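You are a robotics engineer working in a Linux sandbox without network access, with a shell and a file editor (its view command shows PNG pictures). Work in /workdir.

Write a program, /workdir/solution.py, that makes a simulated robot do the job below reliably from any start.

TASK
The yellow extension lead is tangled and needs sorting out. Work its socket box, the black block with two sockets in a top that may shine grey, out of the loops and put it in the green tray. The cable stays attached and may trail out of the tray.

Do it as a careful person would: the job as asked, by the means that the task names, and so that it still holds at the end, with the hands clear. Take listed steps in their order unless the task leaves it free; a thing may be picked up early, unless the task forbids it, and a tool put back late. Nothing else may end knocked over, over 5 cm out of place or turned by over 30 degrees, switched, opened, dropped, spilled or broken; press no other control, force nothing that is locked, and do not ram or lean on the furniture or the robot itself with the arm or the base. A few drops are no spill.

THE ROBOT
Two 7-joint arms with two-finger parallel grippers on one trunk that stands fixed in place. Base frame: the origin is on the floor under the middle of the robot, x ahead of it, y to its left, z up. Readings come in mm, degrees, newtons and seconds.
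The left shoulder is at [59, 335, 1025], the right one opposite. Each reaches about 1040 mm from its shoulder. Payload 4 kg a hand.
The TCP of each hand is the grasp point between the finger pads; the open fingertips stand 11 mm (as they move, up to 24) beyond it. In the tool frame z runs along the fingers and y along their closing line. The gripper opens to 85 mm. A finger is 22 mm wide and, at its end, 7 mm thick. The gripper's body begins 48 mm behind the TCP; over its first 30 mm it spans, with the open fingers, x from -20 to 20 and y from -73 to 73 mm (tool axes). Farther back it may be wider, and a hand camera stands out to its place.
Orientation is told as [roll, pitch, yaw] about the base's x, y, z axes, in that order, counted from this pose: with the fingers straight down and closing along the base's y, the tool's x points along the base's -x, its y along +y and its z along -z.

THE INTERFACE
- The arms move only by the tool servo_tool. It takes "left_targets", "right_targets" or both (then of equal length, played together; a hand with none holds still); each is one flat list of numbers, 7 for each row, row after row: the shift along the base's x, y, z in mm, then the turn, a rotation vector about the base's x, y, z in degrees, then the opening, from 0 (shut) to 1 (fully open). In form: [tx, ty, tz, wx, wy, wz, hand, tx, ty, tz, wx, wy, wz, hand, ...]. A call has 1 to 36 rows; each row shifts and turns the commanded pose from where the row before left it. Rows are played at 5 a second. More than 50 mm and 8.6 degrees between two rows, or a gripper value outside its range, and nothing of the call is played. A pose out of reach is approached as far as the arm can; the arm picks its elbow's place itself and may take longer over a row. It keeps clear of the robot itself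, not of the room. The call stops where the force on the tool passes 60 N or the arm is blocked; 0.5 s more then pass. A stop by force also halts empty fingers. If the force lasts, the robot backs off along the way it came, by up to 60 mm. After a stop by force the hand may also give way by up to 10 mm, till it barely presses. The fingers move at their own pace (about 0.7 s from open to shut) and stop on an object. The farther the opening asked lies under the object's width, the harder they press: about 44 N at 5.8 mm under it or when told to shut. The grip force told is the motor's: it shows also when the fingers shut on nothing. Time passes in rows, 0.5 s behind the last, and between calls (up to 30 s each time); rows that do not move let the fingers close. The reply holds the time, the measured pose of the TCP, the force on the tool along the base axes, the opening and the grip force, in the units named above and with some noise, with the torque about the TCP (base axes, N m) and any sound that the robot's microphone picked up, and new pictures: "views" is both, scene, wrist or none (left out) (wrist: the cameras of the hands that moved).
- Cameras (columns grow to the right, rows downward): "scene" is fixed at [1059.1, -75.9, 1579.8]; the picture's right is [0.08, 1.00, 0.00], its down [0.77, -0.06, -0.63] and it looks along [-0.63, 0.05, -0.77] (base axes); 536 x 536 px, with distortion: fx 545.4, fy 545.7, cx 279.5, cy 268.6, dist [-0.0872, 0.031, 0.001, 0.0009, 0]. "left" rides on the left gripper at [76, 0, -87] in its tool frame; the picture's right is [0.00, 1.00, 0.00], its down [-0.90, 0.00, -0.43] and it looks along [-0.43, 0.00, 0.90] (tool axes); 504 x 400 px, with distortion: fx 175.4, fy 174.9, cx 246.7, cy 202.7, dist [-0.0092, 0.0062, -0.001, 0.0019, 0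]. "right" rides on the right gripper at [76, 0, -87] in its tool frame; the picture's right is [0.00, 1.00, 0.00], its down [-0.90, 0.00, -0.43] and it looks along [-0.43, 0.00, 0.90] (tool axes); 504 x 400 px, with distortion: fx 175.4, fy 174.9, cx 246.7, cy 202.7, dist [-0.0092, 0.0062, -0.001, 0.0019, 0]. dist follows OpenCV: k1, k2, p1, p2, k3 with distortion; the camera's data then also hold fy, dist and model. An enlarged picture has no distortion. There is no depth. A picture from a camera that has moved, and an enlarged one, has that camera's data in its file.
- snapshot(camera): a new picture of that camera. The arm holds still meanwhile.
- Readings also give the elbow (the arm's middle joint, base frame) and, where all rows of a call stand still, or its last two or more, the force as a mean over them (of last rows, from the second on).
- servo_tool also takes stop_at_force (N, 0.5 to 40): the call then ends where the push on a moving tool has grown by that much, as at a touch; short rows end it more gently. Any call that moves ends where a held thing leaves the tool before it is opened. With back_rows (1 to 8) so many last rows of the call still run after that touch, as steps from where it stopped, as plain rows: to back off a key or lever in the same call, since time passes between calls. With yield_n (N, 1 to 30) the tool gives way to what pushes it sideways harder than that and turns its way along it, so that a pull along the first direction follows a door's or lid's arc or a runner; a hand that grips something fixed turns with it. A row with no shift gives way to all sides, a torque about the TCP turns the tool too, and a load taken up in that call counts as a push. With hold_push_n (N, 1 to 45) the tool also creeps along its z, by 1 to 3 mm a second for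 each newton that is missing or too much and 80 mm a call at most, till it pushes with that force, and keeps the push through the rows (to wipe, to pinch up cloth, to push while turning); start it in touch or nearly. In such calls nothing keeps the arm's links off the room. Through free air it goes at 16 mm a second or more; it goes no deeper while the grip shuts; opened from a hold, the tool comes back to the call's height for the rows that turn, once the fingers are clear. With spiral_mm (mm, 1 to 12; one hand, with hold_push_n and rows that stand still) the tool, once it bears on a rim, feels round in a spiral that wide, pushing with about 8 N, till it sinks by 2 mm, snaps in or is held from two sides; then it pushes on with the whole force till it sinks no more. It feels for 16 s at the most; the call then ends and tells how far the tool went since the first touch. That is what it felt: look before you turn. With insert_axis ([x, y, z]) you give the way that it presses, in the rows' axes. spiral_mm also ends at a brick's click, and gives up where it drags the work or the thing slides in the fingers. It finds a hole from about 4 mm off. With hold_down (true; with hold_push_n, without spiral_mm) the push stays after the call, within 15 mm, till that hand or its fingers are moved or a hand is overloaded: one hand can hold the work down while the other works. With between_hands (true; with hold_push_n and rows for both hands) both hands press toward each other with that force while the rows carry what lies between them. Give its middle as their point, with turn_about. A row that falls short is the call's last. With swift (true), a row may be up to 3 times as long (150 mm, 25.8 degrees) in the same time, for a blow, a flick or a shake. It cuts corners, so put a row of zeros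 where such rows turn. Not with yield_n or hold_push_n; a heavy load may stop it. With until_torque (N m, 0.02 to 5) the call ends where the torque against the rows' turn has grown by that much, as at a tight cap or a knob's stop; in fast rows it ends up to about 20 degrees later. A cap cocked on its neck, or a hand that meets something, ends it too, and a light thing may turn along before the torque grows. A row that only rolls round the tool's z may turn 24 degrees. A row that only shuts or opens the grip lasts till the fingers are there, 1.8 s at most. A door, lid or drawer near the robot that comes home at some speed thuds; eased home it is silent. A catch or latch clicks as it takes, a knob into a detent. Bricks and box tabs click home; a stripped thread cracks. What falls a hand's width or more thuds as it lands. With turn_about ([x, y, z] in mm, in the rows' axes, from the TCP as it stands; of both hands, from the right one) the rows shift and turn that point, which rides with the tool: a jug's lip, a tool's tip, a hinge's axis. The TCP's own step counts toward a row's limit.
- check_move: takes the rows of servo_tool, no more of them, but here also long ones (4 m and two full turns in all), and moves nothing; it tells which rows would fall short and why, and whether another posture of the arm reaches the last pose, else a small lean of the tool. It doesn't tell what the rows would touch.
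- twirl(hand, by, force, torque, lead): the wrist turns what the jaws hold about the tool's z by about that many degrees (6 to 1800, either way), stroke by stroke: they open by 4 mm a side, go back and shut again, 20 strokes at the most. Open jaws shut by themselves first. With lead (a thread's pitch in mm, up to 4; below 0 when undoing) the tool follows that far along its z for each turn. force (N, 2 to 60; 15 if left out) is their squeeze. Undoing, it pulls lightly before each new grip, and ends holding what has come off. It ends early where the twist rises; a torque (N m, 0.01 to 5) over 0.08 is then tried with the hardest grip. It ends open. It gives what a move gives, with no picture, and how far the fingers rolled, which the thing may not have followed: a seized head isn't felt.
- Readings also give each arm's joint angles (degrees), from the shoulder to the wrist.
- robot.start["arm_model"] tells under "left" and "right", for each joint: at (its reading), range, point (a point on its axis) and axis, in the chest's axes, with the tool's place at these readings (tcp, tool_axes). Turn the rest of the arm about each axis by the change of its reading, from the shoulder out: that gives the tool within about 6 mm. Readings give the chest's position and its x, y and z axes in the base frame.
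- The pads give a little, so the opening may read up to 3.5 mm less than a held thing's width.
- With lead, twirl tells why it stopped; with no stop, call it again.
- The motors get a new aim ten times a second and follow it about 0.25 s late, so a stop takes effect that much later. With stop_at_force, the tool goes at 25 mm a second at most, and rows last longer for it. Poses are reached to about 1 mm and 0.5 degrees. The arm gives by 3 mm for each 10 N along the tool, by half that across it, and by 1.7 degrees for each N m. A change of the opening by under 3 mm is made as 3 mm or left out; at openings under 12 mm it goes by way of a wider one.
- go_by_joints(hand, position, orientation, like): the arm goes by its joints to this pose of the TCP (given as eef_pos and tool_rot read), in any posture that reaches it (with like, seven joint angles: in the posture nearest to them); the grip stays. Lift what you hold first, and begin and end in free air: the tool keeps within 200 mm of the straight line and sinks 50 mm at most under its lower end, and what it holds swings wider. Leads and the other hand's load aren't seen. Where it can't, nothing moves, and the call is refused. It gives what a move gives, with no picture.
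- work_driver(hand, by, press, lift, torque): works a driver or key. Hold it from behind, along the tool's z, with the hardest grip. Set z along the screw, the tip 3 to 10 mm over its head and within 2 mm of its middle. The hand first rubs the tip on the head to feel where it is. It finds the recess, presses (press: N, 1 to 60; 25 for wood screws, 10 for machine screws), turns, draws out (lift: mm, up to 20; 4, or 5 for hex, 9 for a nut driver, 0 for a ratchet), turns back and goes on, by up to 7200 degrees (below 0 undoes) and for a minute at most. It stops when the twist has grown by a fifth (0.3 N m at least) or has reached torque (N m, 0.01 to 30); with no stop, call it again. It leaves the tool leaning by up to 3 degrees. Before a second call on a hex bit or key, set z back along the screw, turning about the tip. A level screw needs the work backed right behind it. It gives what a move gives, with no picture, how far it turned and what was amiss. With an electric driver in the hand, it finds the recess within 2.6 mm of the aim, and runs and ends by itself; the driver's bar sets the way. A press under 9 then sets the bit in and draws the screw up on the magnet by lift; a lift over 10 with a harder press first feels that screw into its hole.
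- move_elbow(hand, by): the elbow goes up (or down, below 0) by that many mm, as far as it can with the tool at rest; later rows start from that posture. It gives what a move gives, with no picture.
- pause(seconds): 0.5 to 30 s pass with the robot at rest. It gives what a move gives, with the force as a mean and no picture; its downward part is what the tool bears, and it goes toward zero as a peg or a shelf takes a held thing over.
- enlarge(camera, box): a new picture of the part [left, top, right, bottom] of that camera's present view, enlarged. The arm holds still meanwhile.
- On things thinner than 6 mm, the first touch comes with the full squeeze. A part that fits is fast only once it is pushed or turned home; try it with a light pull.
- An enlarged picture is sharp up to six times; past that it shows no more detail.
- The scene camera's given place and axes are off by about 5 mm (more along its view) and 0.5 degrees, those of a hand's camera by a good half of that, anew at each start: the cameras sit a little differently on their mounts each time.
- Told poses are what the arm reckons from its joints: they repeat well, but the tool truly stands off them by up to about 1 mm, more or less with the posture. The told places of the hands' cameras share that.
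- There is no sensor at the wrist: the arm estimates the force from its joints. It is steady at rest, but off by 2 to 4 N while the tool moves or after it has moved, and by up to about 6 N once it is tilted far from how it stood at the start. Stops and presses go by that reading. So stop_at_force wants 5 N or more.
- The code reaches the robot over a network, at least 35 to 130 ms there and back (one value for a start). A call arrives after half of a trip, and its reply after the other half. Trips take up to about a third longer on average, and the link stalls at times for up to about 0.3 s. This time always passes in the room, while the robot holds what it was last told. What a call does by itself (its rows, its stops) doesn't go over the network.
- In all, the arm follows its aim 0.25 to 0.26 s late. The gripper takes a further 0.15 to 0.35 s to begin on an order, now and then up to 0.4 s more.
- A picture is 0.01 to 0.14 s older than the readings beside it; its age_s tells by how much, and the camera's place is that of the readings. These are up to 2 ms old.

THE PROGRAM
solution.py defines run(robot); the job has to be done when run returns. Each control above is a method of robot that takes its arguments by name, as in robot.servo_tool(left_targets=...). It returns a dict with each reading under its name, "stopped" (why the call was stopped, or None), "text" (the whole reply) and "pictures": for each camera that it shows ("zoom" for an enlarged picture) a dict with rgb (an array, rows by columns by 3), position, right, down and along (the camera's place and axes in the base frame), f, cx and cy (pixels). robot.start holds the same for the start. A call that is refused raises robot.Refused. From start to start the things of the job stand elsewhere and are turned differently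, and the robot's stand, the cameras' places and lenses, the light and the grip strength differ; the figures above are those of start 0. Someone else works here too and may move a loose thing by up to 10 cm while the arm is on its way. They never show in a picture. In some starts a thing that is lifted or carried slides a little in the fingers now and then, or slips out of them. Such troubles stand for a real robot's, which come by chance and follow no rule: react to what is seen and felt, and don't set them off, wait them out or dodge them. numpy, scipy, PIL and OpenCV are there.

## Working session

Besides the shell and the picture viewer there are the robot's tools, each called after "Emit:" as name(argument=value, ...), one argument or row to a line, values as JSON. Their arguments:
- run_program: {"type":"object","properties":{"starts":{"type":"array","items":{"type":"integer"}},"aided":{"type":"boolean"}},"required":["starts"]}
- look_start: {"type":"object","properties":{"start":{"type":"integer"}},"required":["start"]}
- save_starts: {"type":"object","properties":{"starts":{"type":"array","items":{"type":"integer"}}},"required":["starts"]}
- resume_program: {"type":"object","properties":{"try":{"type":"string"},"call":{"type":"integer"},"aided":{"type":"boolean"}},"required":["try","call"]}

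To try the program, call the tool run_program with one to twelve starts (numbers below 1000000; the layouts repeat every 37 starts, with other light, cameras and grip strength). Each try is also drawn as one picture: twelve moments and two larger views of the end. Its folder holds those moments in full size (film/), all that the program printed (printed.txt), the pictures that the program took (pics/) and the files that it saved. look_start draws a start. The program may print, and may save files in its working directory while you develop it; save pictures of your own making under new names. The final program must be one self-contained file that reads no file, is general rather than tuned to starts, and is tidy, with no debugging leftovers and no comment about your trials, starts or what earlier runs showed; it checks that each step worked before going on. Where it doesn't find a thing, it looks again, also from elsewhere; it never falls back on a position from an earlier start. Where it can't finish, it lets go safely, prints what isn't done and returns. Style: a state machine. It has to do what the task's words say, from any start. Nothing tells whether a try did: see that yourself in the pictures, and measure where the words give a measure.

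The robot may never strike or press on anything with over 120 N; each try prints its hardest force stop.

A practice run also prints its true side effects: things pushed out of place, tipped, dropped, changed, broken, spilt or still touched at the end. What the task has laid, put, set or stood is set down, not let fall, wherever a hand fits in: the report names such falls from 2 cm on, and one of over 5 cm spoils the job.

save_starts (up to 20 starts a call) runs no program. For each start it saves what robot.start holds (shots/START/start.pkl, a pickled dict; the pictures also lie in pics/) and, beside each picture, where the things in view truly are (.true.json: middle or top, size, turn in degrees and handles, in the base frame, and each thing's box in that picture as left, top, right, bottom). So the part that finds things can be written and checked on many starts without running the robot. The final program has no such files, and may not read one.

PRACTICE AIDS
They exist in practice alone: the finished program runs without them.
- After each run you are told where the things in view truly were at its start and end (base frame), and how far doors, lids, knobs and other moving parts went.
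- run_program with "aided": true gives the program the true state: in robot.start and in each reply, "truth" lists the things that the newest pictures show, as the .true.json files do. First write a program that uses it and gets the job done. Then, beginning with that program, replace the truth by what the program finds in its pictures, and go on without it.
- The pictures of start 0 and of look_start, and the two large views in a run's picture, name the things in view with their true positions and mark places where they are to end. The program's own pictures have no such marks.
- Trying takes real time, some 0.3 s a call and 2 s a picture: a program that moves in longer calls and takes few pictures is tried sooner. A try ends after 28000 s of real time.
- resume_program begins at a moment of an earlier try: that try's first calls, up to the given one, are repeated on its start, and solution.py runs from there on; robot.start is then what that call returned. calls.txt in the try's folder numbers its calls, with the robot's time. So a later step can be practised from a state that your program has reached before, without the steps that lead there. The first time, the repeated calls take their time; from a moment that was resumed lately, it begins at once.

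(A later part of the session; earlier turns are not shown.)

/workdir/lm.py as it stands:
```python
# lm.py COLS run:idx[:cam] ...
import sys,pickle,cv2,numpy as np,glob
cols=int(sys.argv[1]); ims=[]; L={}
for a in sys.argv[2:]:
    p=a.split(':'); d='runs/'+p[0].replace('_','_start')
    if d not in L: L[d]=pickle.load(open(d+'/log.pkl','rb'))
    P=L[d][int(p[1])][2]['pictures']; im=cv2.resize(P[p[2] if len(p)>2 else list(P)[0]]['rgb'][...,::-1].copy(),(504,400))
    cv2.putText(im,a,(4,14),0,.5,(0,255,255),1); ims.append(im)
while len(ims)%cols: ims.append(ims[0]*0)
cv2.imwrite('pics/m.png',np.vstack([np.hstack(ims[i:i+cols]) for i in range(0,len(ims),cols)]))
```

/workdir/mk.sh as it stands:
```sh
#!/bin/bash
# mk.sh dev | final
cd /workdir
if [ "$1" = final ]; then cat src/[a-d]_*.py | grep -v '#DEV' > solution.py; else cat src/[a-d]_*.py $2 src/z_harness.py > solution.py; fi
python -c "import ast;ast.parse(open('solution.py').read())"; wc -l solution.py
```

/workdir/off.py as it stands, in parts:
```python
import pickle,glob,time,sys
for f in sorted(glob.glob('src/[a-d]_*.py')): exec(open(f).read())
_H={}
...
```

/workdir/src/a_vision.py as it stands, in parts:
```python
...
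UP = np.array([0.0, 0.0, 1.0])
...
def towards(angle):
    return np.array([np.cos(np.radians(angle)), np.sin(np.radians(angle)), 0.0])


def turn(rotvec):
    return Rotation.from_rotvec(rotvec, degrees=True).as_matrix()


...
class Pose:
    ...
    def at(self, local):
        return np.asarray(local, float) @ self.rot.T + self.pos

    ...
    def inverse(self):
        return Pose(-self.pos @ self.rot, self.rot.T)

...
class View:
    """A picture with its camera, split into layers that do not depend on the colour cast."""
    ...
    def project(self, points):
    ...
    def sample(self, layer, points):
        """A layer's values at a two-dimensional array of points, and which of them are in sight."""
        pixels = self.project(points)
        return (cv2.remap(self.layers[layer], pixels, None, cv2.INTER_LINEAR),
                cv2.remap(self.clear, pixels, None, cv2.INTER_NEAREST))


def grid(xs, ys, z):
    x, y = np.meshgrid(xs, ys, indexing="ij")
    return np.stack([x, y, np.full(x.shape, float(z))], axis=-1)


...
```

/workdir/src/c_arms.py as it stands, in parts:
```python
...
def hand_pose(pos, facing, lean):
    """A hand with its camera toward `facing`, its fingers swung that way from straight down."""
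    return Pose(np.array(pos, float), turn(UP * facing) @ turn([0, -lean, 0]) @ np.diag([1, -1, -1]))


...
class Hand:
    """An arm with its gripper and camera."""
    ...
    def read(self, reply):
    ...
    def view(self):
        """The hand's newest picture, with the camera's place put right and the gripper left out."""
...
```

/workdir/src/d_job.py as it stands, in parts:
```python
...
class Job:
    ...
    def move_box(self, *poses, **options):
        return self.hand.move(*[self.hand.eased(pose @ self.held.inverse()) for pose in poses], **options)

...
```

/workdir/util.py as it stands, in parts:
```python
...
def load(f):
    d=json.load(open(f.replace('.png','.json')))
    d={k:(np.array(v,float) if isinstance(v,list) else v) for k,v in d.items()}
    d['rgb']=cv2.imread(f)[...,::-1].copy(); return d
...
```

View /workdir/pics/m2.png

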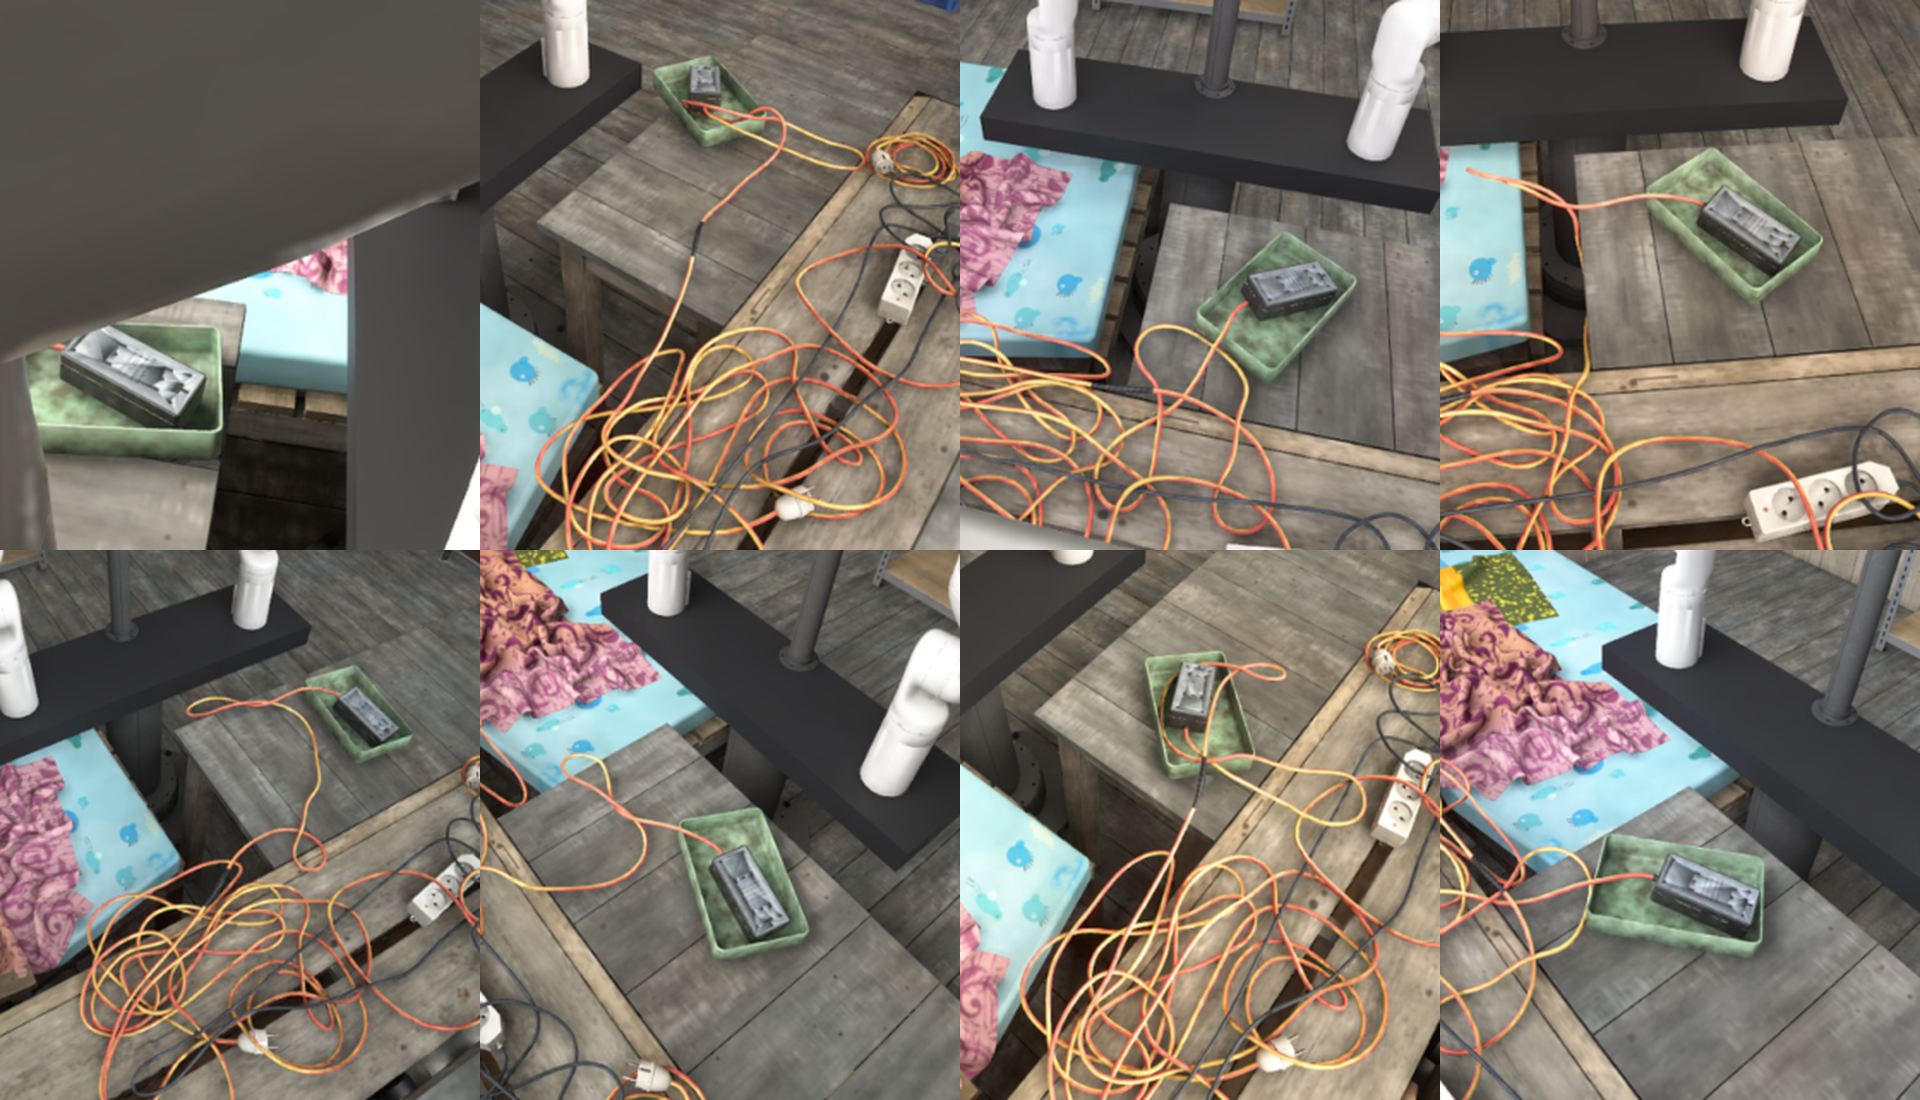

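```bash
cd /workdir && cat > src/x_lift.py <<'EOF'

def run(robot):
    job = Job(robot); hand = job.hand; hand.opening = 0
    r = robot.snapshot(camera="scene")
    r2 = robot.snapshot(camera="right")
    T = {t["name"]: t for t in r["truth"] + r2["truth"]}
    b = T["black socket box"]
    grip = hand_pose(towards(0) * -8 + UP * 4, 0, 35)
    job.held = grip.inverse()
    box = hand.pose @ job.held
    level = Pose.level(box.pos, box.heading)
    c = View(r["pictures"]["scene"]).project(box.pos[None] + [0, 0, 50])[0]
    for u, v, z, pitch, yaw in PATH:
        job.move_box(level @ Pose(np.array([u, v, z], float), turn([0, 0, yaw]) @ turn([0, pitch, 0])), step=10, views="wrist")
        robot.enlarge(camera="scene", box=[int(c[0] - 90), int(c[1] - 80), int(c[0] + 110), int(c[1] + 80)])
PATH = [(0, 0, 15, 0, 0), (0, 0, 35, 0, 0), (15, 0, 57, 0, 0), (30, 0, 80, 0, 0), (40, 45, 80, 0, 15), (50, 90, 80, 0, 32), (65, 135, 80, 0, 50), (95, 200, 75, 0, 50)]
EOF
./mk.sh dev src/x_lift.py; python lm.py 4 022_12:0:scene 022_4:0:scene 022_16:0:scene 022_10:0:scene
```

```text
921 solution.py
```

Emit:
resume_program(
  try="022_start16",
  call=19,
  aided=true,
)

```text
start 16: the program ran to its end; ended at 71 s after 18 calls; force stops 0; side effects: socket box is still touched; picture: runs/023_start16/film.png
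truly, at the start (base frame, mm): black socket box middle [733.0, -224.0, 754.0], turned -157.0 degrees; pale green tray middle [525.0, 136.0, 742.0], turned 137.0 degrees; tool drawer middle [453.0, 294.0, 606.0], slid to 0.0 (shut 0.0, open 260.0); long orange lead middle [772.0, -283.0, 730.0]
truly, at the end (base frame, mm): black socket box middle [727.0, -5.0, 830.0], turned -105.0 degrees; pale green tray middle [525.0, 136.0, 742.0], turned 137.0 degrees; long orange lead middle [794.0, -236.0, 741.0]; white power strip middle [891.0, 217.0, 740.0], turned -82.0 degrees; white plug of the long lead middle [936.0, -251.0, 744.0], turned -27.0 degrees; grey and orange lead of the power strip middle [901.0, 283.0, 735.0]; roll of black tape middle [1105.0, -86.0, 705.0], turned -90.0 degrees
truly, parts that move: tool drawer slides from 0 (shut) to 260 (open) mm: 0 at the start, 0 to 0 on the way, 0 at the end
 | tilt 179 | short: 0
```

```bash
cd /workdir && cat > fl.sh <<'EOF'
#!/bin/bash
# fl.sh 023_16 N : wrist+zoom film
a=(); n=${2:-8}
for b in $(seq 0 4 $((n-1))); do for k in 3 4; do for i in 0 1 2 3; do j=$((b+i)); [ $j -ge $n ] && j=$((n-1)); a+=($1:$((k+2*j))); done; done; done
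python lm.py 4 ${a[@]}
EOF
chmod +x fl.sh; ./fl.sh 023_16 8
```

```text
(no output)
```

View /workdir/pics/m.png

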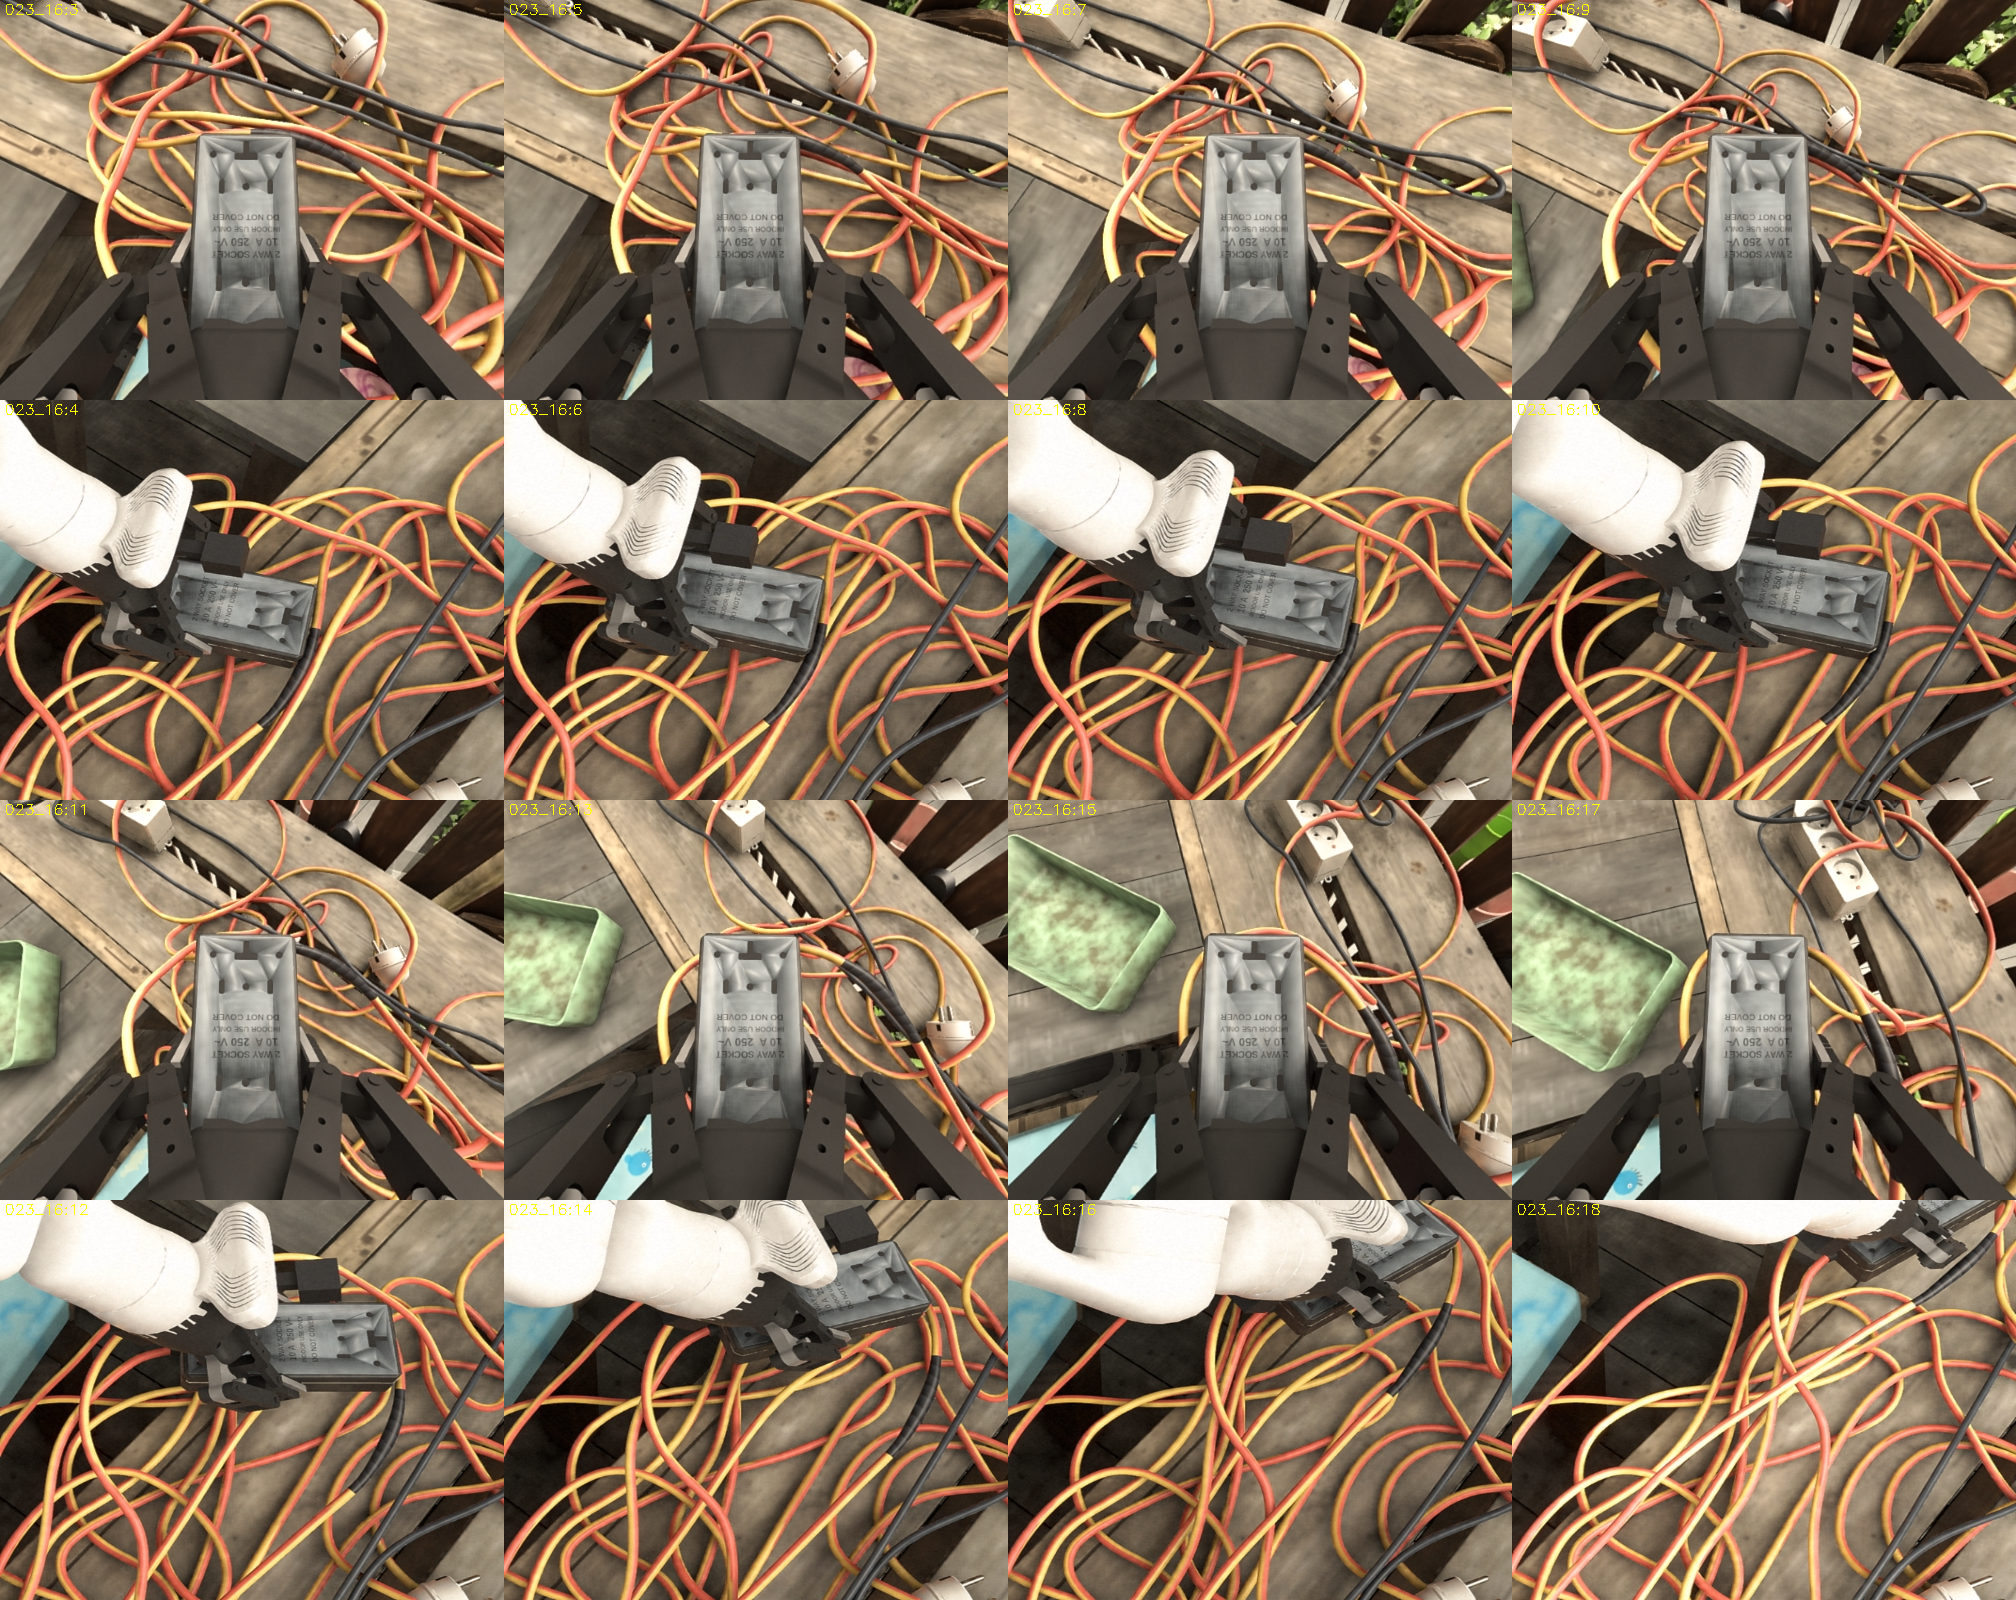

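```bash
cd /workdir && cut -c1-220 runs/022_start0/full.txt | sed -n '34,62p'; python - <<'EOF'
import pickle
L=pickle.load(open('/workdir/runs/022_start0/log.pkl','rb'))
print(L[20][2]['text'][:900]); print(len(L[20][1]['right_targets'])/7)
EOF
grep -l slipped runs/*/full.txt
sed -i 's/^PATH = .*/PATH = [(0, 0, 20, 0, 0), (0, 0, 45, 15, 0), (0, 0, 70, 30, 0), (0, 0, 95, 40, 0), (10, 0, 110, 20, 0), (25, 0, 100, 0, 0), (50, 90, 95, 0, 32), (95, 200, 75, 0, 50)]/' src/x_lift.py; ./mk.sh dev src/x_lift.py
```

```text
GRASP
   #17 t=50.2 r [670, -228, 821] [0, 40, -155] [2, 1, 0] 85.1 [-9, 44, -17, 110, 25, -11, 0] 
recheck [-0.9  0.  -0.1] 0.85
   #18 t=53.3 r [669, -228, 759] [2, 40, -153] [1, 1, 1] 85.1 [-4, 51, -10, 111, 22, -21, 3] 
   #19 t=55.4 r [669, -228, 759] [2, 40, -153] [1, 0, 1] 67.3 [-4, 51, -10, 110, 22, -20, 3] 
        T  box [676.0, -225.0, 754.0] 25 176
   #20 t=57.4 r [682, -222, 814] [0, 35, -154] [2, 0, 0] 0.0 [-10, 46, -20, 103, 25, 1, 0] stopped in row 7 (right hand): the held thing left the tool; the commanded pose is now the measured one
        T  box [668.0, -227.0, 755.0] 24 174
The socket box slipped out of the fingers.
   #21 t=59.4 r [682, -222, 815] [0, 35, -154] [1, 1, 0] 85.1 [-10, 46, -20, 103, 25, 1, 0] 
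   #22 t=61.5 r [661, -232, 916] [0, 35, -154] [1, 0, 1] 85.1 [-19, 35, -33, 102, 22, 15, 3] 
INSPECT
   #23 t=63.1 r [534, -206, 880] [0, 25, -170] [0, 1, 0] 85.1 [13, 24, -4, 119, 20, 13, -24] 
   #24 t=65.1 r [631, -290, 868] [0, 25, -170] [1, 1, 0] 85.1 [-9, 34, -16, 104, 18, 19, -8] 
   #25 t=67.0 r [672, -178, 869] [0, 25, -170] [1, 1, 0] 85.1 [8, 39, -11, 92, 20, 26, -20] 
box [ 670. -227.  757.] 24 6 0.86 0.68
strands 0 0
GRASP
   #26 t=69.9 r [663, -229, 821] [1, 41, -155] [1, 1, 0] 85.1 [-6, 43, -12, 112, 28, -14, -5] 
recheck [0.9 0.7 1.2] 0.84
   #27 t=73.0 r [662, -228, 761] [1, 42, -155] [2, 1, 1] 85.1 [-2, 51, -7, 113, 24, -24, -1] 
   #28 t=75.0 r [663, -229, 761] [2, 41, -154] [1, 1, 2] 66.2 [-2, 51, -6, 113, 24, -24, -1] 
   #29 t=77.7 r [691, -216, 837] [0, 35, -156] [0, 2, -2] 65.9 [-9, 44, -21, 100, 28, 5, -5] 
        T  box [695.0, -214.0, 829.0] 24 178
CARRY
   #30 t=84.5 r [428, 96, 823] [0, 35, -130] [1, 1, -1] 65.9 [52, 37, 4, 118, 17, -10, -17] 
        T  box [431.0, 99.0, 812.0] 50 175
AIM
held [432. 100. 814.] 50 5 0.7
clock: 57.4
left_eef_pos: [316.0, 641.9, 1024.9]
left_tool_rot: [-0.2, -0.1, -130.1]
left_ft_force: [0.7, -1.1, 0.0]
left_ft_torque: [0.05, 0.0, -0.17]
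left_finger_gap: 85.1
left_finger_force: 0.1
left_joint angles: [76.2, -33.7, 97.6, 95.3, 33.9, 81.5, -32.7]
left_elbow: [17.9, 554.9, 1378.0]
right_eef_pos: [681.7, -222.1, 814.3]
right_tool_rot: [0.1, 35.1, -154.2]
right_ft_force: [1.6, 0.2, 0.0]
right_ft_torque: [0.02, 0.25, 0.02]
right_finger_gap: 0.0
right_finger_force: 26.8
right_joint angles: [-9.6, 45.8, -20.4, 102.6, 24.8, 1.1, 0.4]
right_elbow: [355.1, -386.1, 1320.1]
right joints allow a turn about the tool's z of: [280.0, -230.0]
chest position: [-0.0, 0.0, 1024.7]
chest axes: [[1.0, 0.0, 0.0], [0.0, 1.0, 0.0], [0.0, 0.0, 1.0]]
stopped in row 7 (right hand): the held thing left the tool; the commanded pose is now the measured one
10.0
runs/022_start0/full.txt
921 solution.py
```

Emit:
resume_program(
  try="022_start16",
  call=19,
  aided=true,
)

```text
start 16: the program ran to its end; ended at 72 s after 18 calls; force stops 0; side effects: socket box is still touched; picture: runs/024_start16/film.png
truly, at the start (base frame, mm): black socket box middle [733.0, -224.0, 754.0], turned -157.0 degrees; pale green tray middle [525.0, 136.0, 742.0], turned 137.0 degrees; tool drawer middle [453.0, 294.0, 606.0], slid to 0.0 (shut 0.0, open 260.0); long orange lead middle [772.0, -283.0, 730.0]
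truly, at the end (base frame, mm): black socket box middle [725.0, -7.0, 808.0], turned -106.0 degrees; pale green tray middle [525.0, 136.0, 742.0], turned 137.0 degrees; long orange lead middle [791.0, -262.0, 729.0]; white power strip middle [891.0, 217.0, 740.0], turned -82.0 degrees; white plug of the long lead middle [936.0, -251.0, 744.0], turned -27.0 degrees; grey and orange lead of the power strip middle [900.0, 279.0, 735.0]; roll of black tape middle [1105.0, -86.0, 705.0], turned -90.0 degrees
truly, parts that move: tool drawer slides from 0 (shut) to 260 (open) mm: 0 at the start, 0 to 0 on the way, 0 at the end
 | tilt 169 | short: 0
```

```bash
cd /workdir && ./fl.sh 024_16 8; cat runs/024_start16/full.txt | cut -c1-200
```

```text
        T  box [723.0, -226.0, 754.0] 24 175
        T tray [525.0, 136.0, 742.0] -43 0
   #3 t=59.9 r [716, -229, 781] [0, 36, -155] [0, -2, 1] 66.0 [-9, 52, -19, 97, 25, 0, 1] 
        T  box [719.0, -227.0, 754.0] 25 174
   #5 t=61.2 r [718, -230, 806] [0, 20, -155] [-1, -2, -3] 66.0 [-7, 53, -24, 78, 22, 34, 3] 
        T  box [714.0, -231.0, 780.0] 25 170
   #7 t=62.5 r [718, -228, 834] [0, 5, -155] [0, -1, -2] 66.0 [-1, 58, -23, 56, 20, 65, 6] 
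        T  box [709.0, -232.0, 810.0] 25 156
   #9 t=63.9 r [721, -227, 860] [0, -3, -155] [0, -1, -2] 66.0 [4, 64, -21, 36, 20, 85, 9] 
        T  box [709.0, -233.0, 837.0] 24 148
   #11 t=65.2 r [726, -226, 874] [0, 15, -155] [-1, -1, -2] 66.0 [-6, 52, -29, 66, 23, 53, 3] 
        T  box [721.0, -227.0, 847.0] 25 169
   #13 t=66.7 r [738, -220, 860] [0, 35, -155] [-1, -2, 0] 66.0 [-15, 48, -33, 89, 41, 17, -12] 
        T  box [743.0, -217.0, 833.0] 25 169
   #15 t=69.3 r [726, -130, 856] [0, 35, -124] [0, -3, -1] 66.0 [-22, 64, -59, 76, 40, 37, 25] 
        T  box [729.0, -125.0, 829.0] 57 169
        T  box [729.0, -125.0, 828.0] 57 169
   #17 t=72.3 r [724, -12, 836] [0, 35, -106] [2, -1, -2] 66.0 [-9, 74, -65, 59, 40, 49, 41] 
        T  box [725.0, -7.0, 808.0] 74 169
```

View /workdir/pics/m.png

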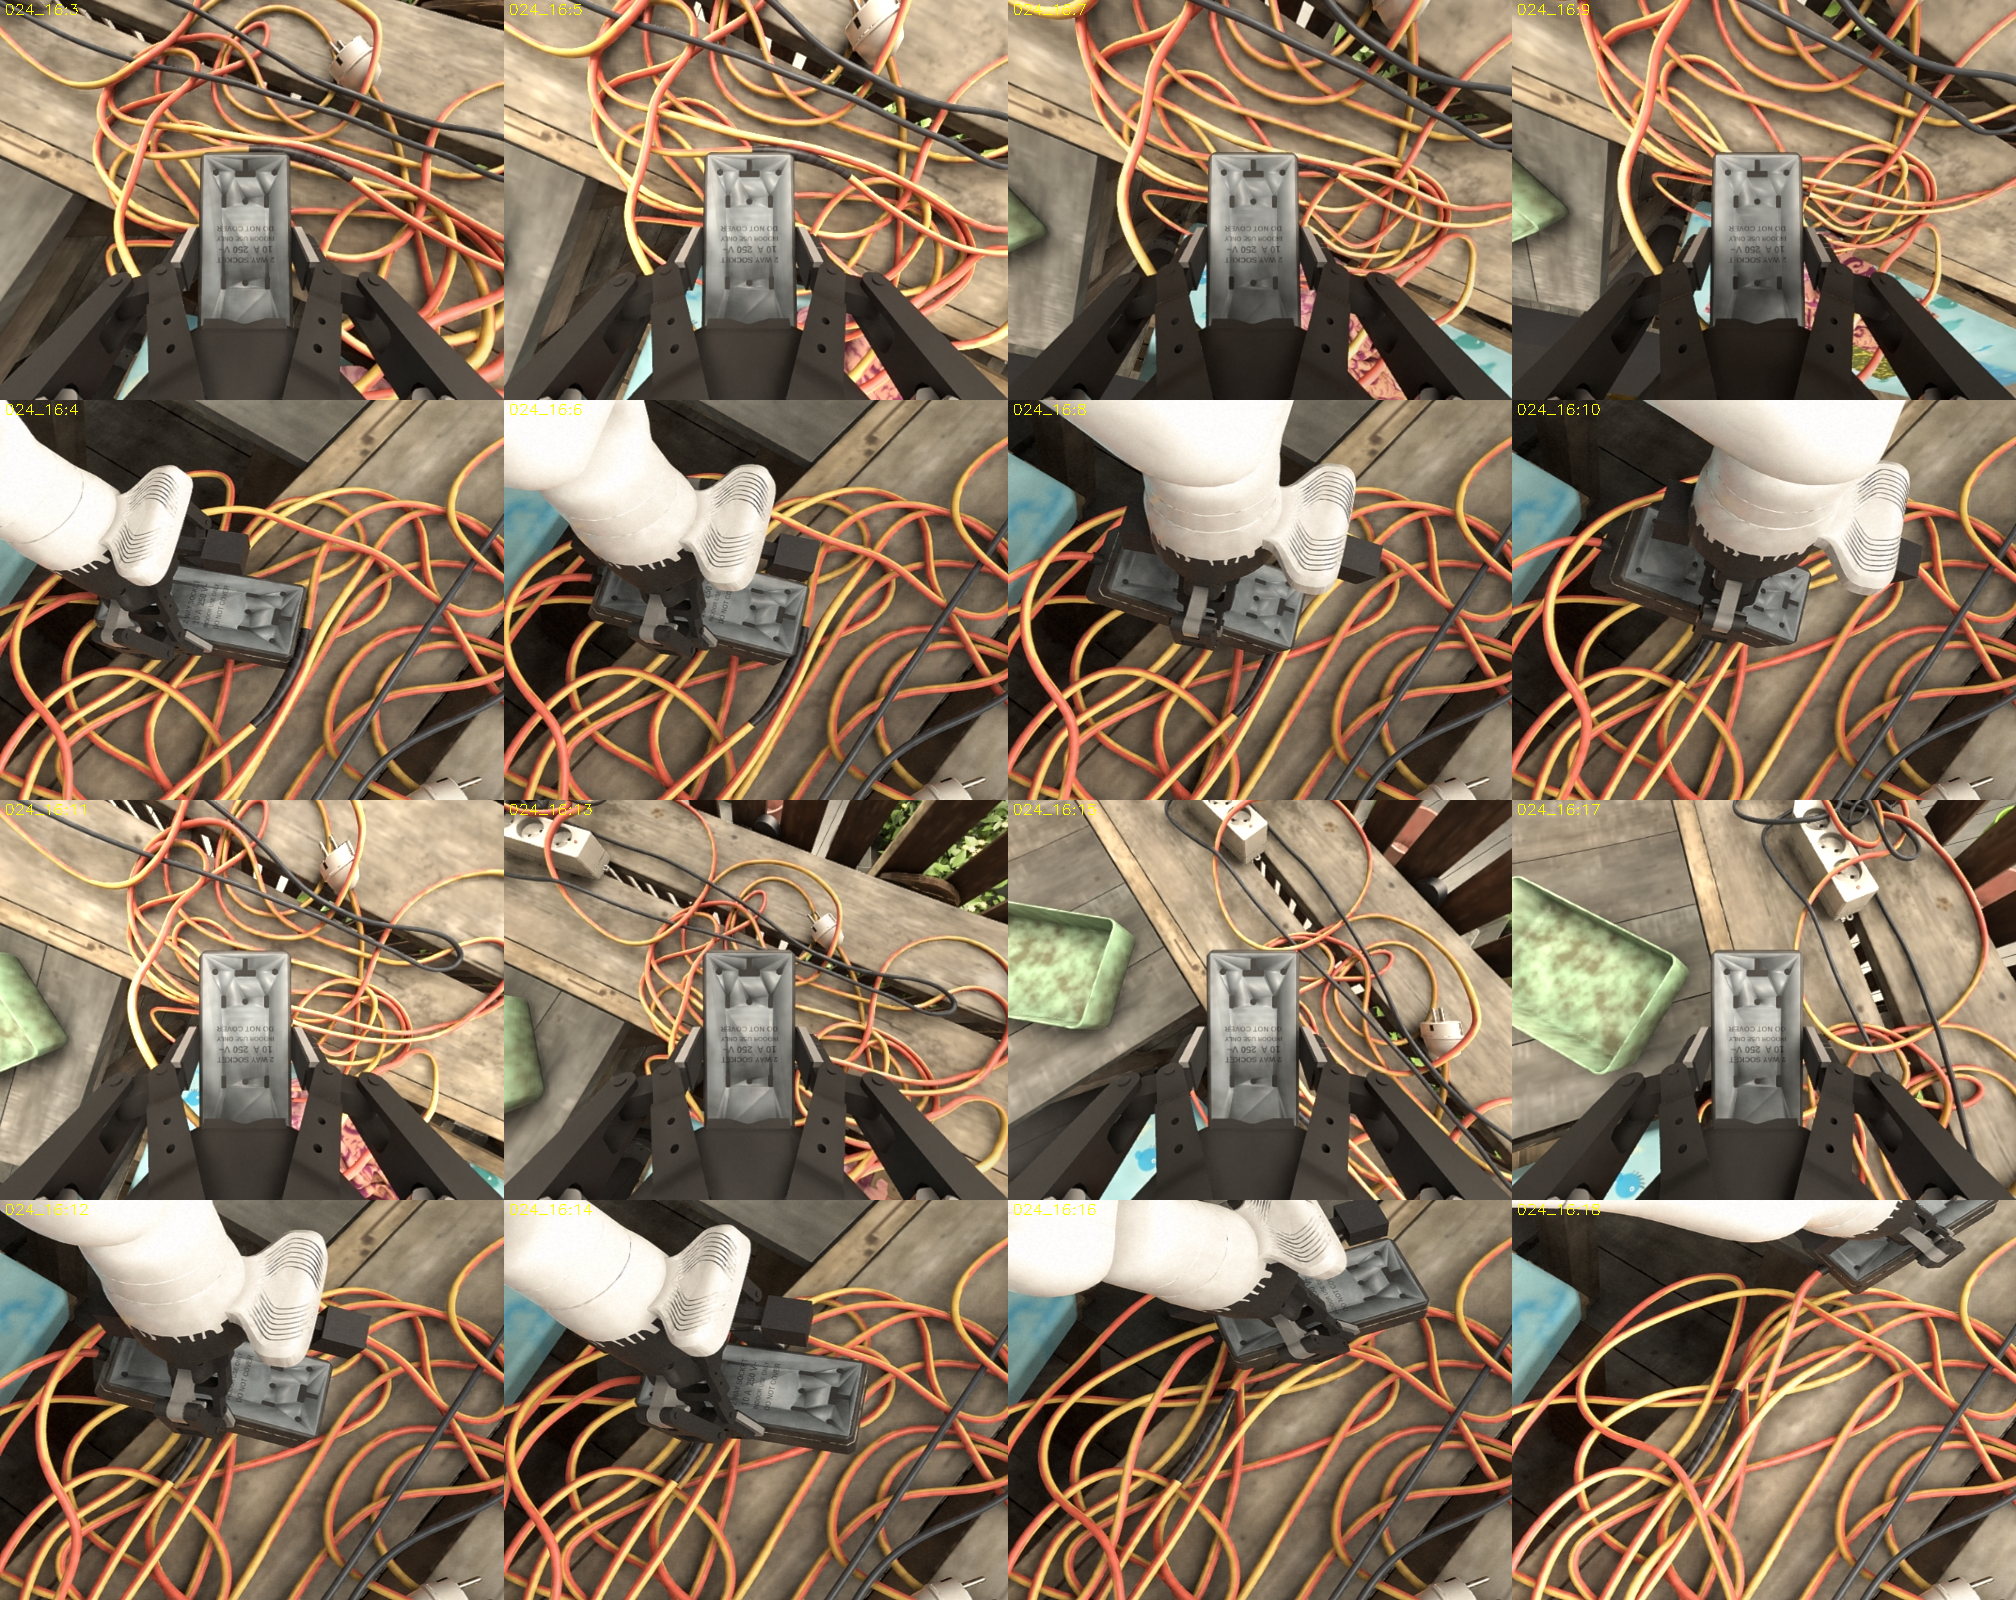

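```bash
cd /workdir && cat off.py | head -30; cat > t14.py <<'EOF'
import glob,pickle,re,types,sys
exec("".join(open(f).read() for f in sorted(glob.glob('src/[a-d]_*.py'))))
for d in sorted(glob.glob('runs/*/full.txt')):
    t=open(d).read().split('\n'); idx=[];last=None
    for l in t:
        m=re.match(r'\s+#(\d+) t=\S+ (\w)',l)
        if m: last=(int(m[1]),m[2])
        if l=='AIM': idx.append(last)
    if not idx: continue
    L=pickle.load(open(d.replace('full.txt','log.pkl'),'rb'))
    for i,h in idx:
        name='left' if h=='l' else 'right'
        hand=Hand(types.SimpleNamespace(start=L[0][2]),name); r=L[i][2]; hand.read(r)
        if name not in r['pictures']: continue
        v=hand.view()
        T=[x for x in r.get('truth',[]) if 'socket box' in x['name']]
        if not T: continue
        box=Pose.level(T[0]['centre'],T[0]['yaw']+180)
        out=[]
        for s in (1,-1):
            w,c=v.sample('warm',box.at(grid(np.arange(20,90,2),s*np.arange(38,60,2),0)))
            out.append([int(((w>th)*c).sum()) for th in (.3,.45,.6)]+[round(float((w*c).max()),2)])
        print(d[5:-9],i,out)
EOF
python t14.py
```

```text
import pickle,glob,time,sys
for f in sorted(glob.glob('src/[a-d]_*.py')): exec(open(f).read())
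_H={}
class Fake:
    def __init__(s,r): s.start=r
def hview(log,i,name='right'):
    k=(id(log),log[0][2]['text'],name)
    if k not in _H: _H[k]=Hand(Fake(log[0][2]),name)
    h=_H[k]; h.read(log[i][2]); return h.view()
def truth(log,i,key):
    o=None
    for _,_,r in log[:i+1]:
        for t in r.get('truth',[]):
            if key in t['name']: o=t
    return o
def ortho(view,rgb,pose,z,U=(-130,130),V=(-80,80)):
    g=pose.at(grid(np.arange(*U),np.arange(*V),z)); return cv2.remap(rgb,view.project(g),None,cv2.INTER_LINEAR)[::-1,::-1].copy()
013_start1 21 [[0, 0, 0, 0.04], [0, 0, 0, 0.1]]
013_start12 21 [[0, 0, 0, 0.05], [5, 0, 0, 0.43]]
013_start12 25 [[0, 0, 0, 0.06], [0, 0, 0, 0.1]]
013_start12 26 [[0, 0, 0, 0.05], [0, 0, 0, 0.01]]
013_start12 38 [[0, 0, 0, 0.07], [0, 0, 0, 0.0]]
013_start12 50 [[0, 0, 0, 0.05], [0, 0, 0, 0.0]]
013_start12 62 [[0, 0, 0, 0.05], [0, 0, 0, 0.0]]
013_start12 74 [[11, 8, 0, 0.56], [0, 0, 0, 0.05]]
013_start12 78 [[12, 7, 0, 0.55], [0, 0, 0, 0.04]]
013_start12 82 [[15, 6, 0, 0.56], [0, 0, 0, 0.06]]
013_start12 94 [[17, 11, 1, 0.68], [0, 0, 0, 0.05]]
013_start14 21 [[0, 0, 0, 0.06], [0, 0, 0, 0.19]]
013_start14 25 [[0, 0, 0, 0.06], [0, 0, 0, 0.18]]
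013_start14 29 [[0, 0, 0, 0.06], [0, 0, 0, 0.18]]
013_start14 33 [[0, 0, 0, 0.05], [0, 0, 0, 0.18]]
013_start14 37 [[0, 0, 0, 0.05], [0, 0, 0, 0.18]]
013_start14 41 [[0, 0, 0, 0.05], [0, 0, 0, 0.18]]
013_start14 45 [[0, 0, 0, 0.06], [0, 0, 0, 0.19]]
013_start14 49 [[0, 0, 0, 0.05], [0, 0, 0, 0.19]]
013_start14 53 [[0, 0, 0, 0.06], [0, 0, 0, 0.19]]
013_start19 21 [[43, 27, 9, 0.64], [52, 28, 3, 0.69]]
013_start2 21 [[0, 0, 0, 0.09], [0, 0, 0, 0.2]]
013_start3 32 [[0, 0, 0, 0.09], [0, 0, 0, 0.06]]
013_start3 45 [[0, 0, 0, 0.06], [0, 0, 0, 0.06]]
013_start7 21 [[0, 0, 0, 0.08], [0, 0, 0, 0.07]]
013_start8 21 [[0, 0, 0, 0.11], [0, 0, 0, 0.06]]
014_start13 21 [[0, 0, 0, 0.1], [0, 0, 0, 0.07]]
014_start14 21 [[0, 0, 0, 0.05], [0, 0, 0, 0.19]]
014_start5 21 [[0, 0, 0, 0.1], [0, 0, 0, 0.02]]
014_start6 21 [[0, 0, 0, 0.08], [0, 0, 0, 0.04]]
014_start9 21 [[0, 0, 0, 0.09], [0, 0, 0, 0.19]]
022_start0 30 [[0, 0, 0, 0.11], [0, 0, 0, 0.03]]
022_start10 21 [[0, 0, 0, 0.03], [0, 0, 0, 0.07]]
022_start11 22 [[0, 0, 0, 0.03], [0, 0, 0, 0.05]]
022_start12 21 [[0, 0, 0, 0.03], [0, 0, 0, 0.07]]
022_start12 25 [[0, 0, 0, 0.02], [0, 0, 0, 0.09]]
022_start15 21 [[0, 0, 0, 0.1], [0, 0, 0, 0.07]]
022_start16 21 [[58, 42, 16, 0.64], [20, 2, 0, 0.48]]
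022_start17 21 [[0, 0, 0, 0.04], [0, 0, 0, 0.05]]
022_start4 21 [[97, 74, 15, 0.63], [38, 20, 4, 0.63]]
022_start4 25 [[74, 52, 14, 0.64], [55, 23, 8, 0.65]]
022_start4 26 [[60, 47, 9, 0.63], [61, 36, 9, 0.69]]
022_start4 39 [[78, 71, 32, 0.69], [41, 26, 11, 0.7]]
022_start4 43 [[64, 50, 14, 0.67], [44, 37, 26, 0.83]]
022_start4 44 [[61, 48, 19, 0.68], [51, 48, 32, 0.86]]
```

```bash
cd /workdir && python lm.py 3 013_19:17 013_19:21 013_12:74 013_12:21 022_12:23 022_12:31; cut -c1-200 runs/022_start11/full.txt | sed -n '42,70p'
```

```text
        T  box [754.0, -213.0, 830.0] 26 179
CARRY
   #21 t=71.1 r [454, 274, 824] [0, 45, -167] [1, 0, 1] 66.4 [95, 64, 47, 78, -3, 24, -63] 
        T  box [461.0, 277.0, 815.0] 14 178
   #22 t=72.0 r [440, 285, 824] [0, 45, -170] [1, 2, 0] 66.4 [97, 66, 49, 73, -4, 31, -66] 
        T  box [448.0, 287.0, 815.0] 11 178
AIM
held [449. 285. 817.] 11 0 0.68
tray (array([465., 356., 743.]), -8) [0.64 0.65 0.03 0.03 0.21]
SET_DOWN
   #23 t=74.8 r [484, 353, 817] [0, 45, -170] [0, 0, -2] 66.4 [87, 74, 47, 47, -5, 45, -66] 
        T  box [492.0, 355.0, 808.0] 10 179
   #24 t=78.0 r [484, 353, 767] [0, 44, -170] [0, 2, 4] 66.4 [86, 79, 46, 46, -6, 43, -68] stopped in row 13 (right hand): the force on the tool changed by as much as was asked; the commanded pose now
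        T  box [492.0, 355.0, 757.0] 10 179
        T tray [462.0, 356.0, 742.0] -7 0
held [492. 353. 759.] 11 1 0.71
   #25 t=79.8 r [484, 353, 765] [0, 45, -170] [0, 1, 0] 85.2 [86, 79, 47, 46, -5, 42, -69] 
        T  box [493.0, 354.0, 756.0] 9 170
        T tray [462.0, 355.0, 742.0] -7 0
   #26 t=81.9 r [456, 348, 863] [0, 45, -170] [-1, 0, 2] 85.2 [90, 69, 47, 51, -4, 47, -66] 
INSPECT
   #27 t=85.0 r [379, 248, 878] [0, 25, -122] [0, 0, -1] 85.2 [63, 41, 2, 85, 0, 29, -4] 
   #28 t=87.0 r [504, 263, 871] [0, 25, -122] [1, 1, 1] 85.2 [51, 51, -2, 65, -1, 39, 6] 
   #29 t=88.2 r [449, 368, 869] [0, 25, -123] [1, 0, -1] 85.2 [62, 60, 2, 45, 0, 50, -4] 
box [494. 354. 757.] 9 7 0.9 0.63
strands 0 0
tray (array([463., 354., 743.]), -7) [0.76 0.76 0.11 0.16 0.12]
   #30 t=96.0 r [314, -640, 1025] [0, 0, 130] [1, 0, 0] 85.2 [-4, 22, 66, 96, -21, 76, 24] 
The socket box is out of the loops and lies in the tray.
```

View /workdir/pics/m.png

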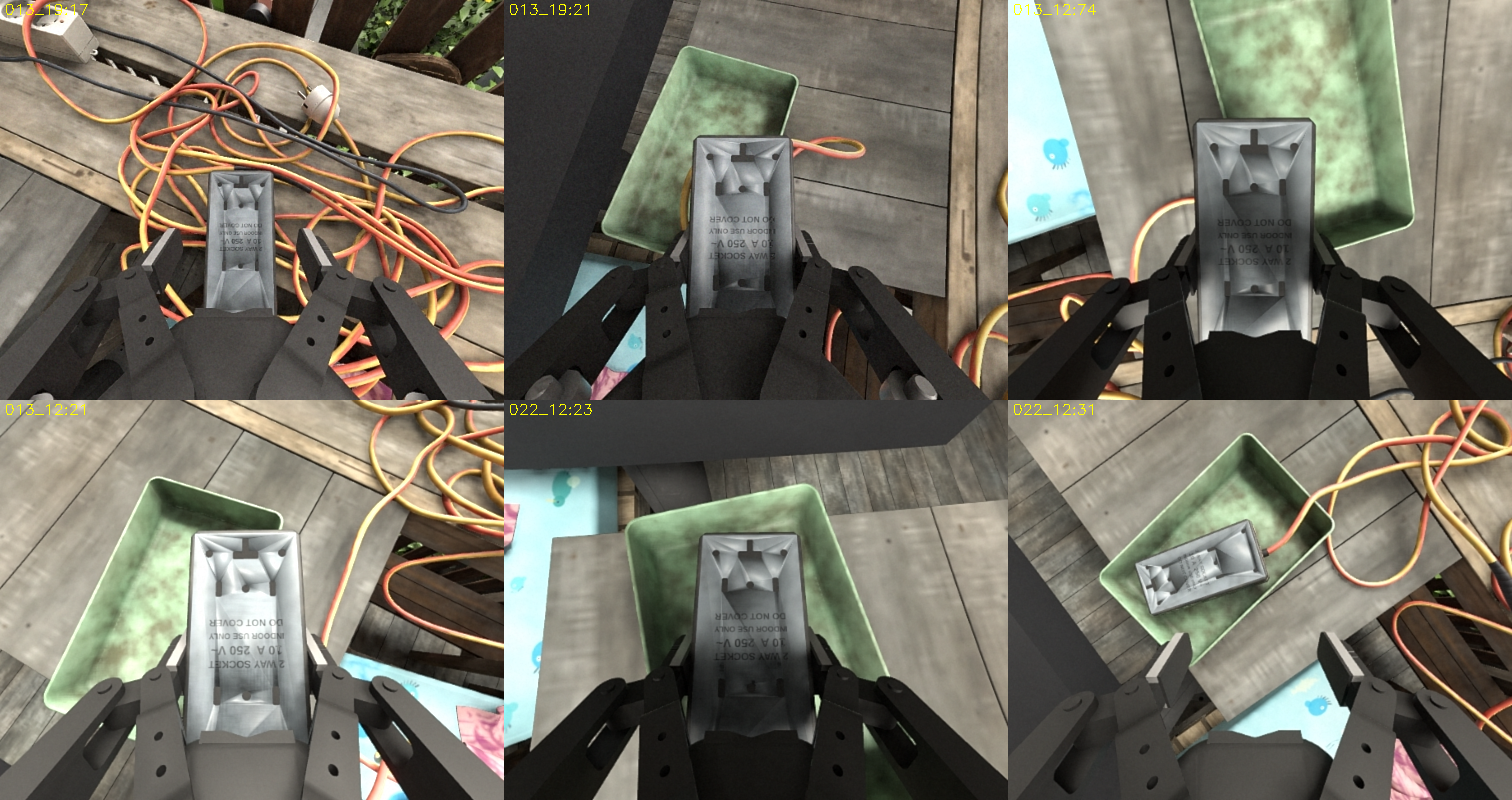

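```bash
cd /workdir && sed -i 's/^PATH = .*/PATH = [(0, 0, 20, 10, 0), (0, 0, 40, 20, 0), (0, 0, 50, 30, 0), (0, 0, 60, 40, 0), (-30, 0, 70, 50, 0), (-60, 0, 80, 60, 0), (0, 0, 80, 0, 0), (60, 0, 0, 0, 0)]/' src/x_lift.py; ./mk.sh dev src/x_lift.py
```

```text
921 solution.py
```

Emit:
resume_program(
  try="022_start16",
  call=21,
  aided=true,
)

```text
start 16: the program ran to its end; ended at 80 s after 18 calls; force stops 0; side effects: black socket box was let fall 4 cm into its place; picture: runs/025_start16/film.png
truly, at the start (base frame, mm): black socket box middle [733.0, -224.0, 754.0], turned -157.0 degrees; pale green tray middle [525.0, 136.0, 742.0], turned 137.0 degrees; tool drawer middle [453.0, 294.0, 606.0], slid to 0.0 (shut 0.0, open 260.0); long orange lead middle [772.0, -283.0, 730.0]
truly, at the end (base frame, mm): black socket box middle [714.0, -226.0, 755.0], turned -156.0 degrees; pale green tray middle [525.0, 136.0, 742.0], turned 137.0 degrees; white power strip middle [891.0, 217.0, 740.0], turned -82.0 degrees; grey and orange lead of the power strip middle [899.0, 279.0, 735.0]; cream plug of the power strip middle [736.0, 465.0, 742.0], turned -140.0 degrees; long orange lead middle [791.0, -273.0, 729.0]
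truly, parts that move: tool drawer slides from 0 (shut) to 260 (open) mm: 0 at the start, 0 to 0 on the way, 0 at the end
 | tilt 172 | short: 0
```

```bash
cd /workdir && ./fl.sh 025_16 8; cat runs/025_start16/full.txt | cut -c1-200
```

```text
        T  box [714.0, -226.0, 755.0] 24 172
        T tray [525.0, 136.0, 742.0] -43 0
   #3 t=68.1 r [569, 34, 836] [0, 25, -61] [0, 0, -1] 0.0 [1, 70, -64, 61, 35, 69, 72] 
   #5 t=69.4 r [567, 37, 857] [0, 15, -61] [1, -1, -2] 0.0 [7, 65, -59, 60, 39, 73, 66] 
   #7 t=70.6 r [568, 37, 868] [0, 5, -61] [0, -1, 0] 0.0 [14, 62, -54, 57, 42, 78, 62] 
   #9 t=71.6 r [567, 37, 877] [0, -5, -61] [0, -1, 0] 0.0 [20, 60, -49, 55, 46, 82, 58] 
   #11 t=72.8 r [580, 13, 889] [0, -15, -61] [-1, 0, 0] 0.0 [24, 60, -46, 54, 52, 88, 57] 
   #13 t=74.3 r [593, -12, 898] [0, -25, -61] [-1, -1, -1] 0.0 [28, 60, -41, 53, 57, 91, 57] 
   #15 t=76.6 r [569, 35, 895] [0, 35, -61] [0, -2, 0] 0.0 [-3, 70, -69, 57, 28, 74, 77] 
   #17 t=79.4 r [539, 87, 814] [0, 35, -61] [0, 0, 1] 0.0 [1, 75, -65, 64, 30, 61, 74] 
```

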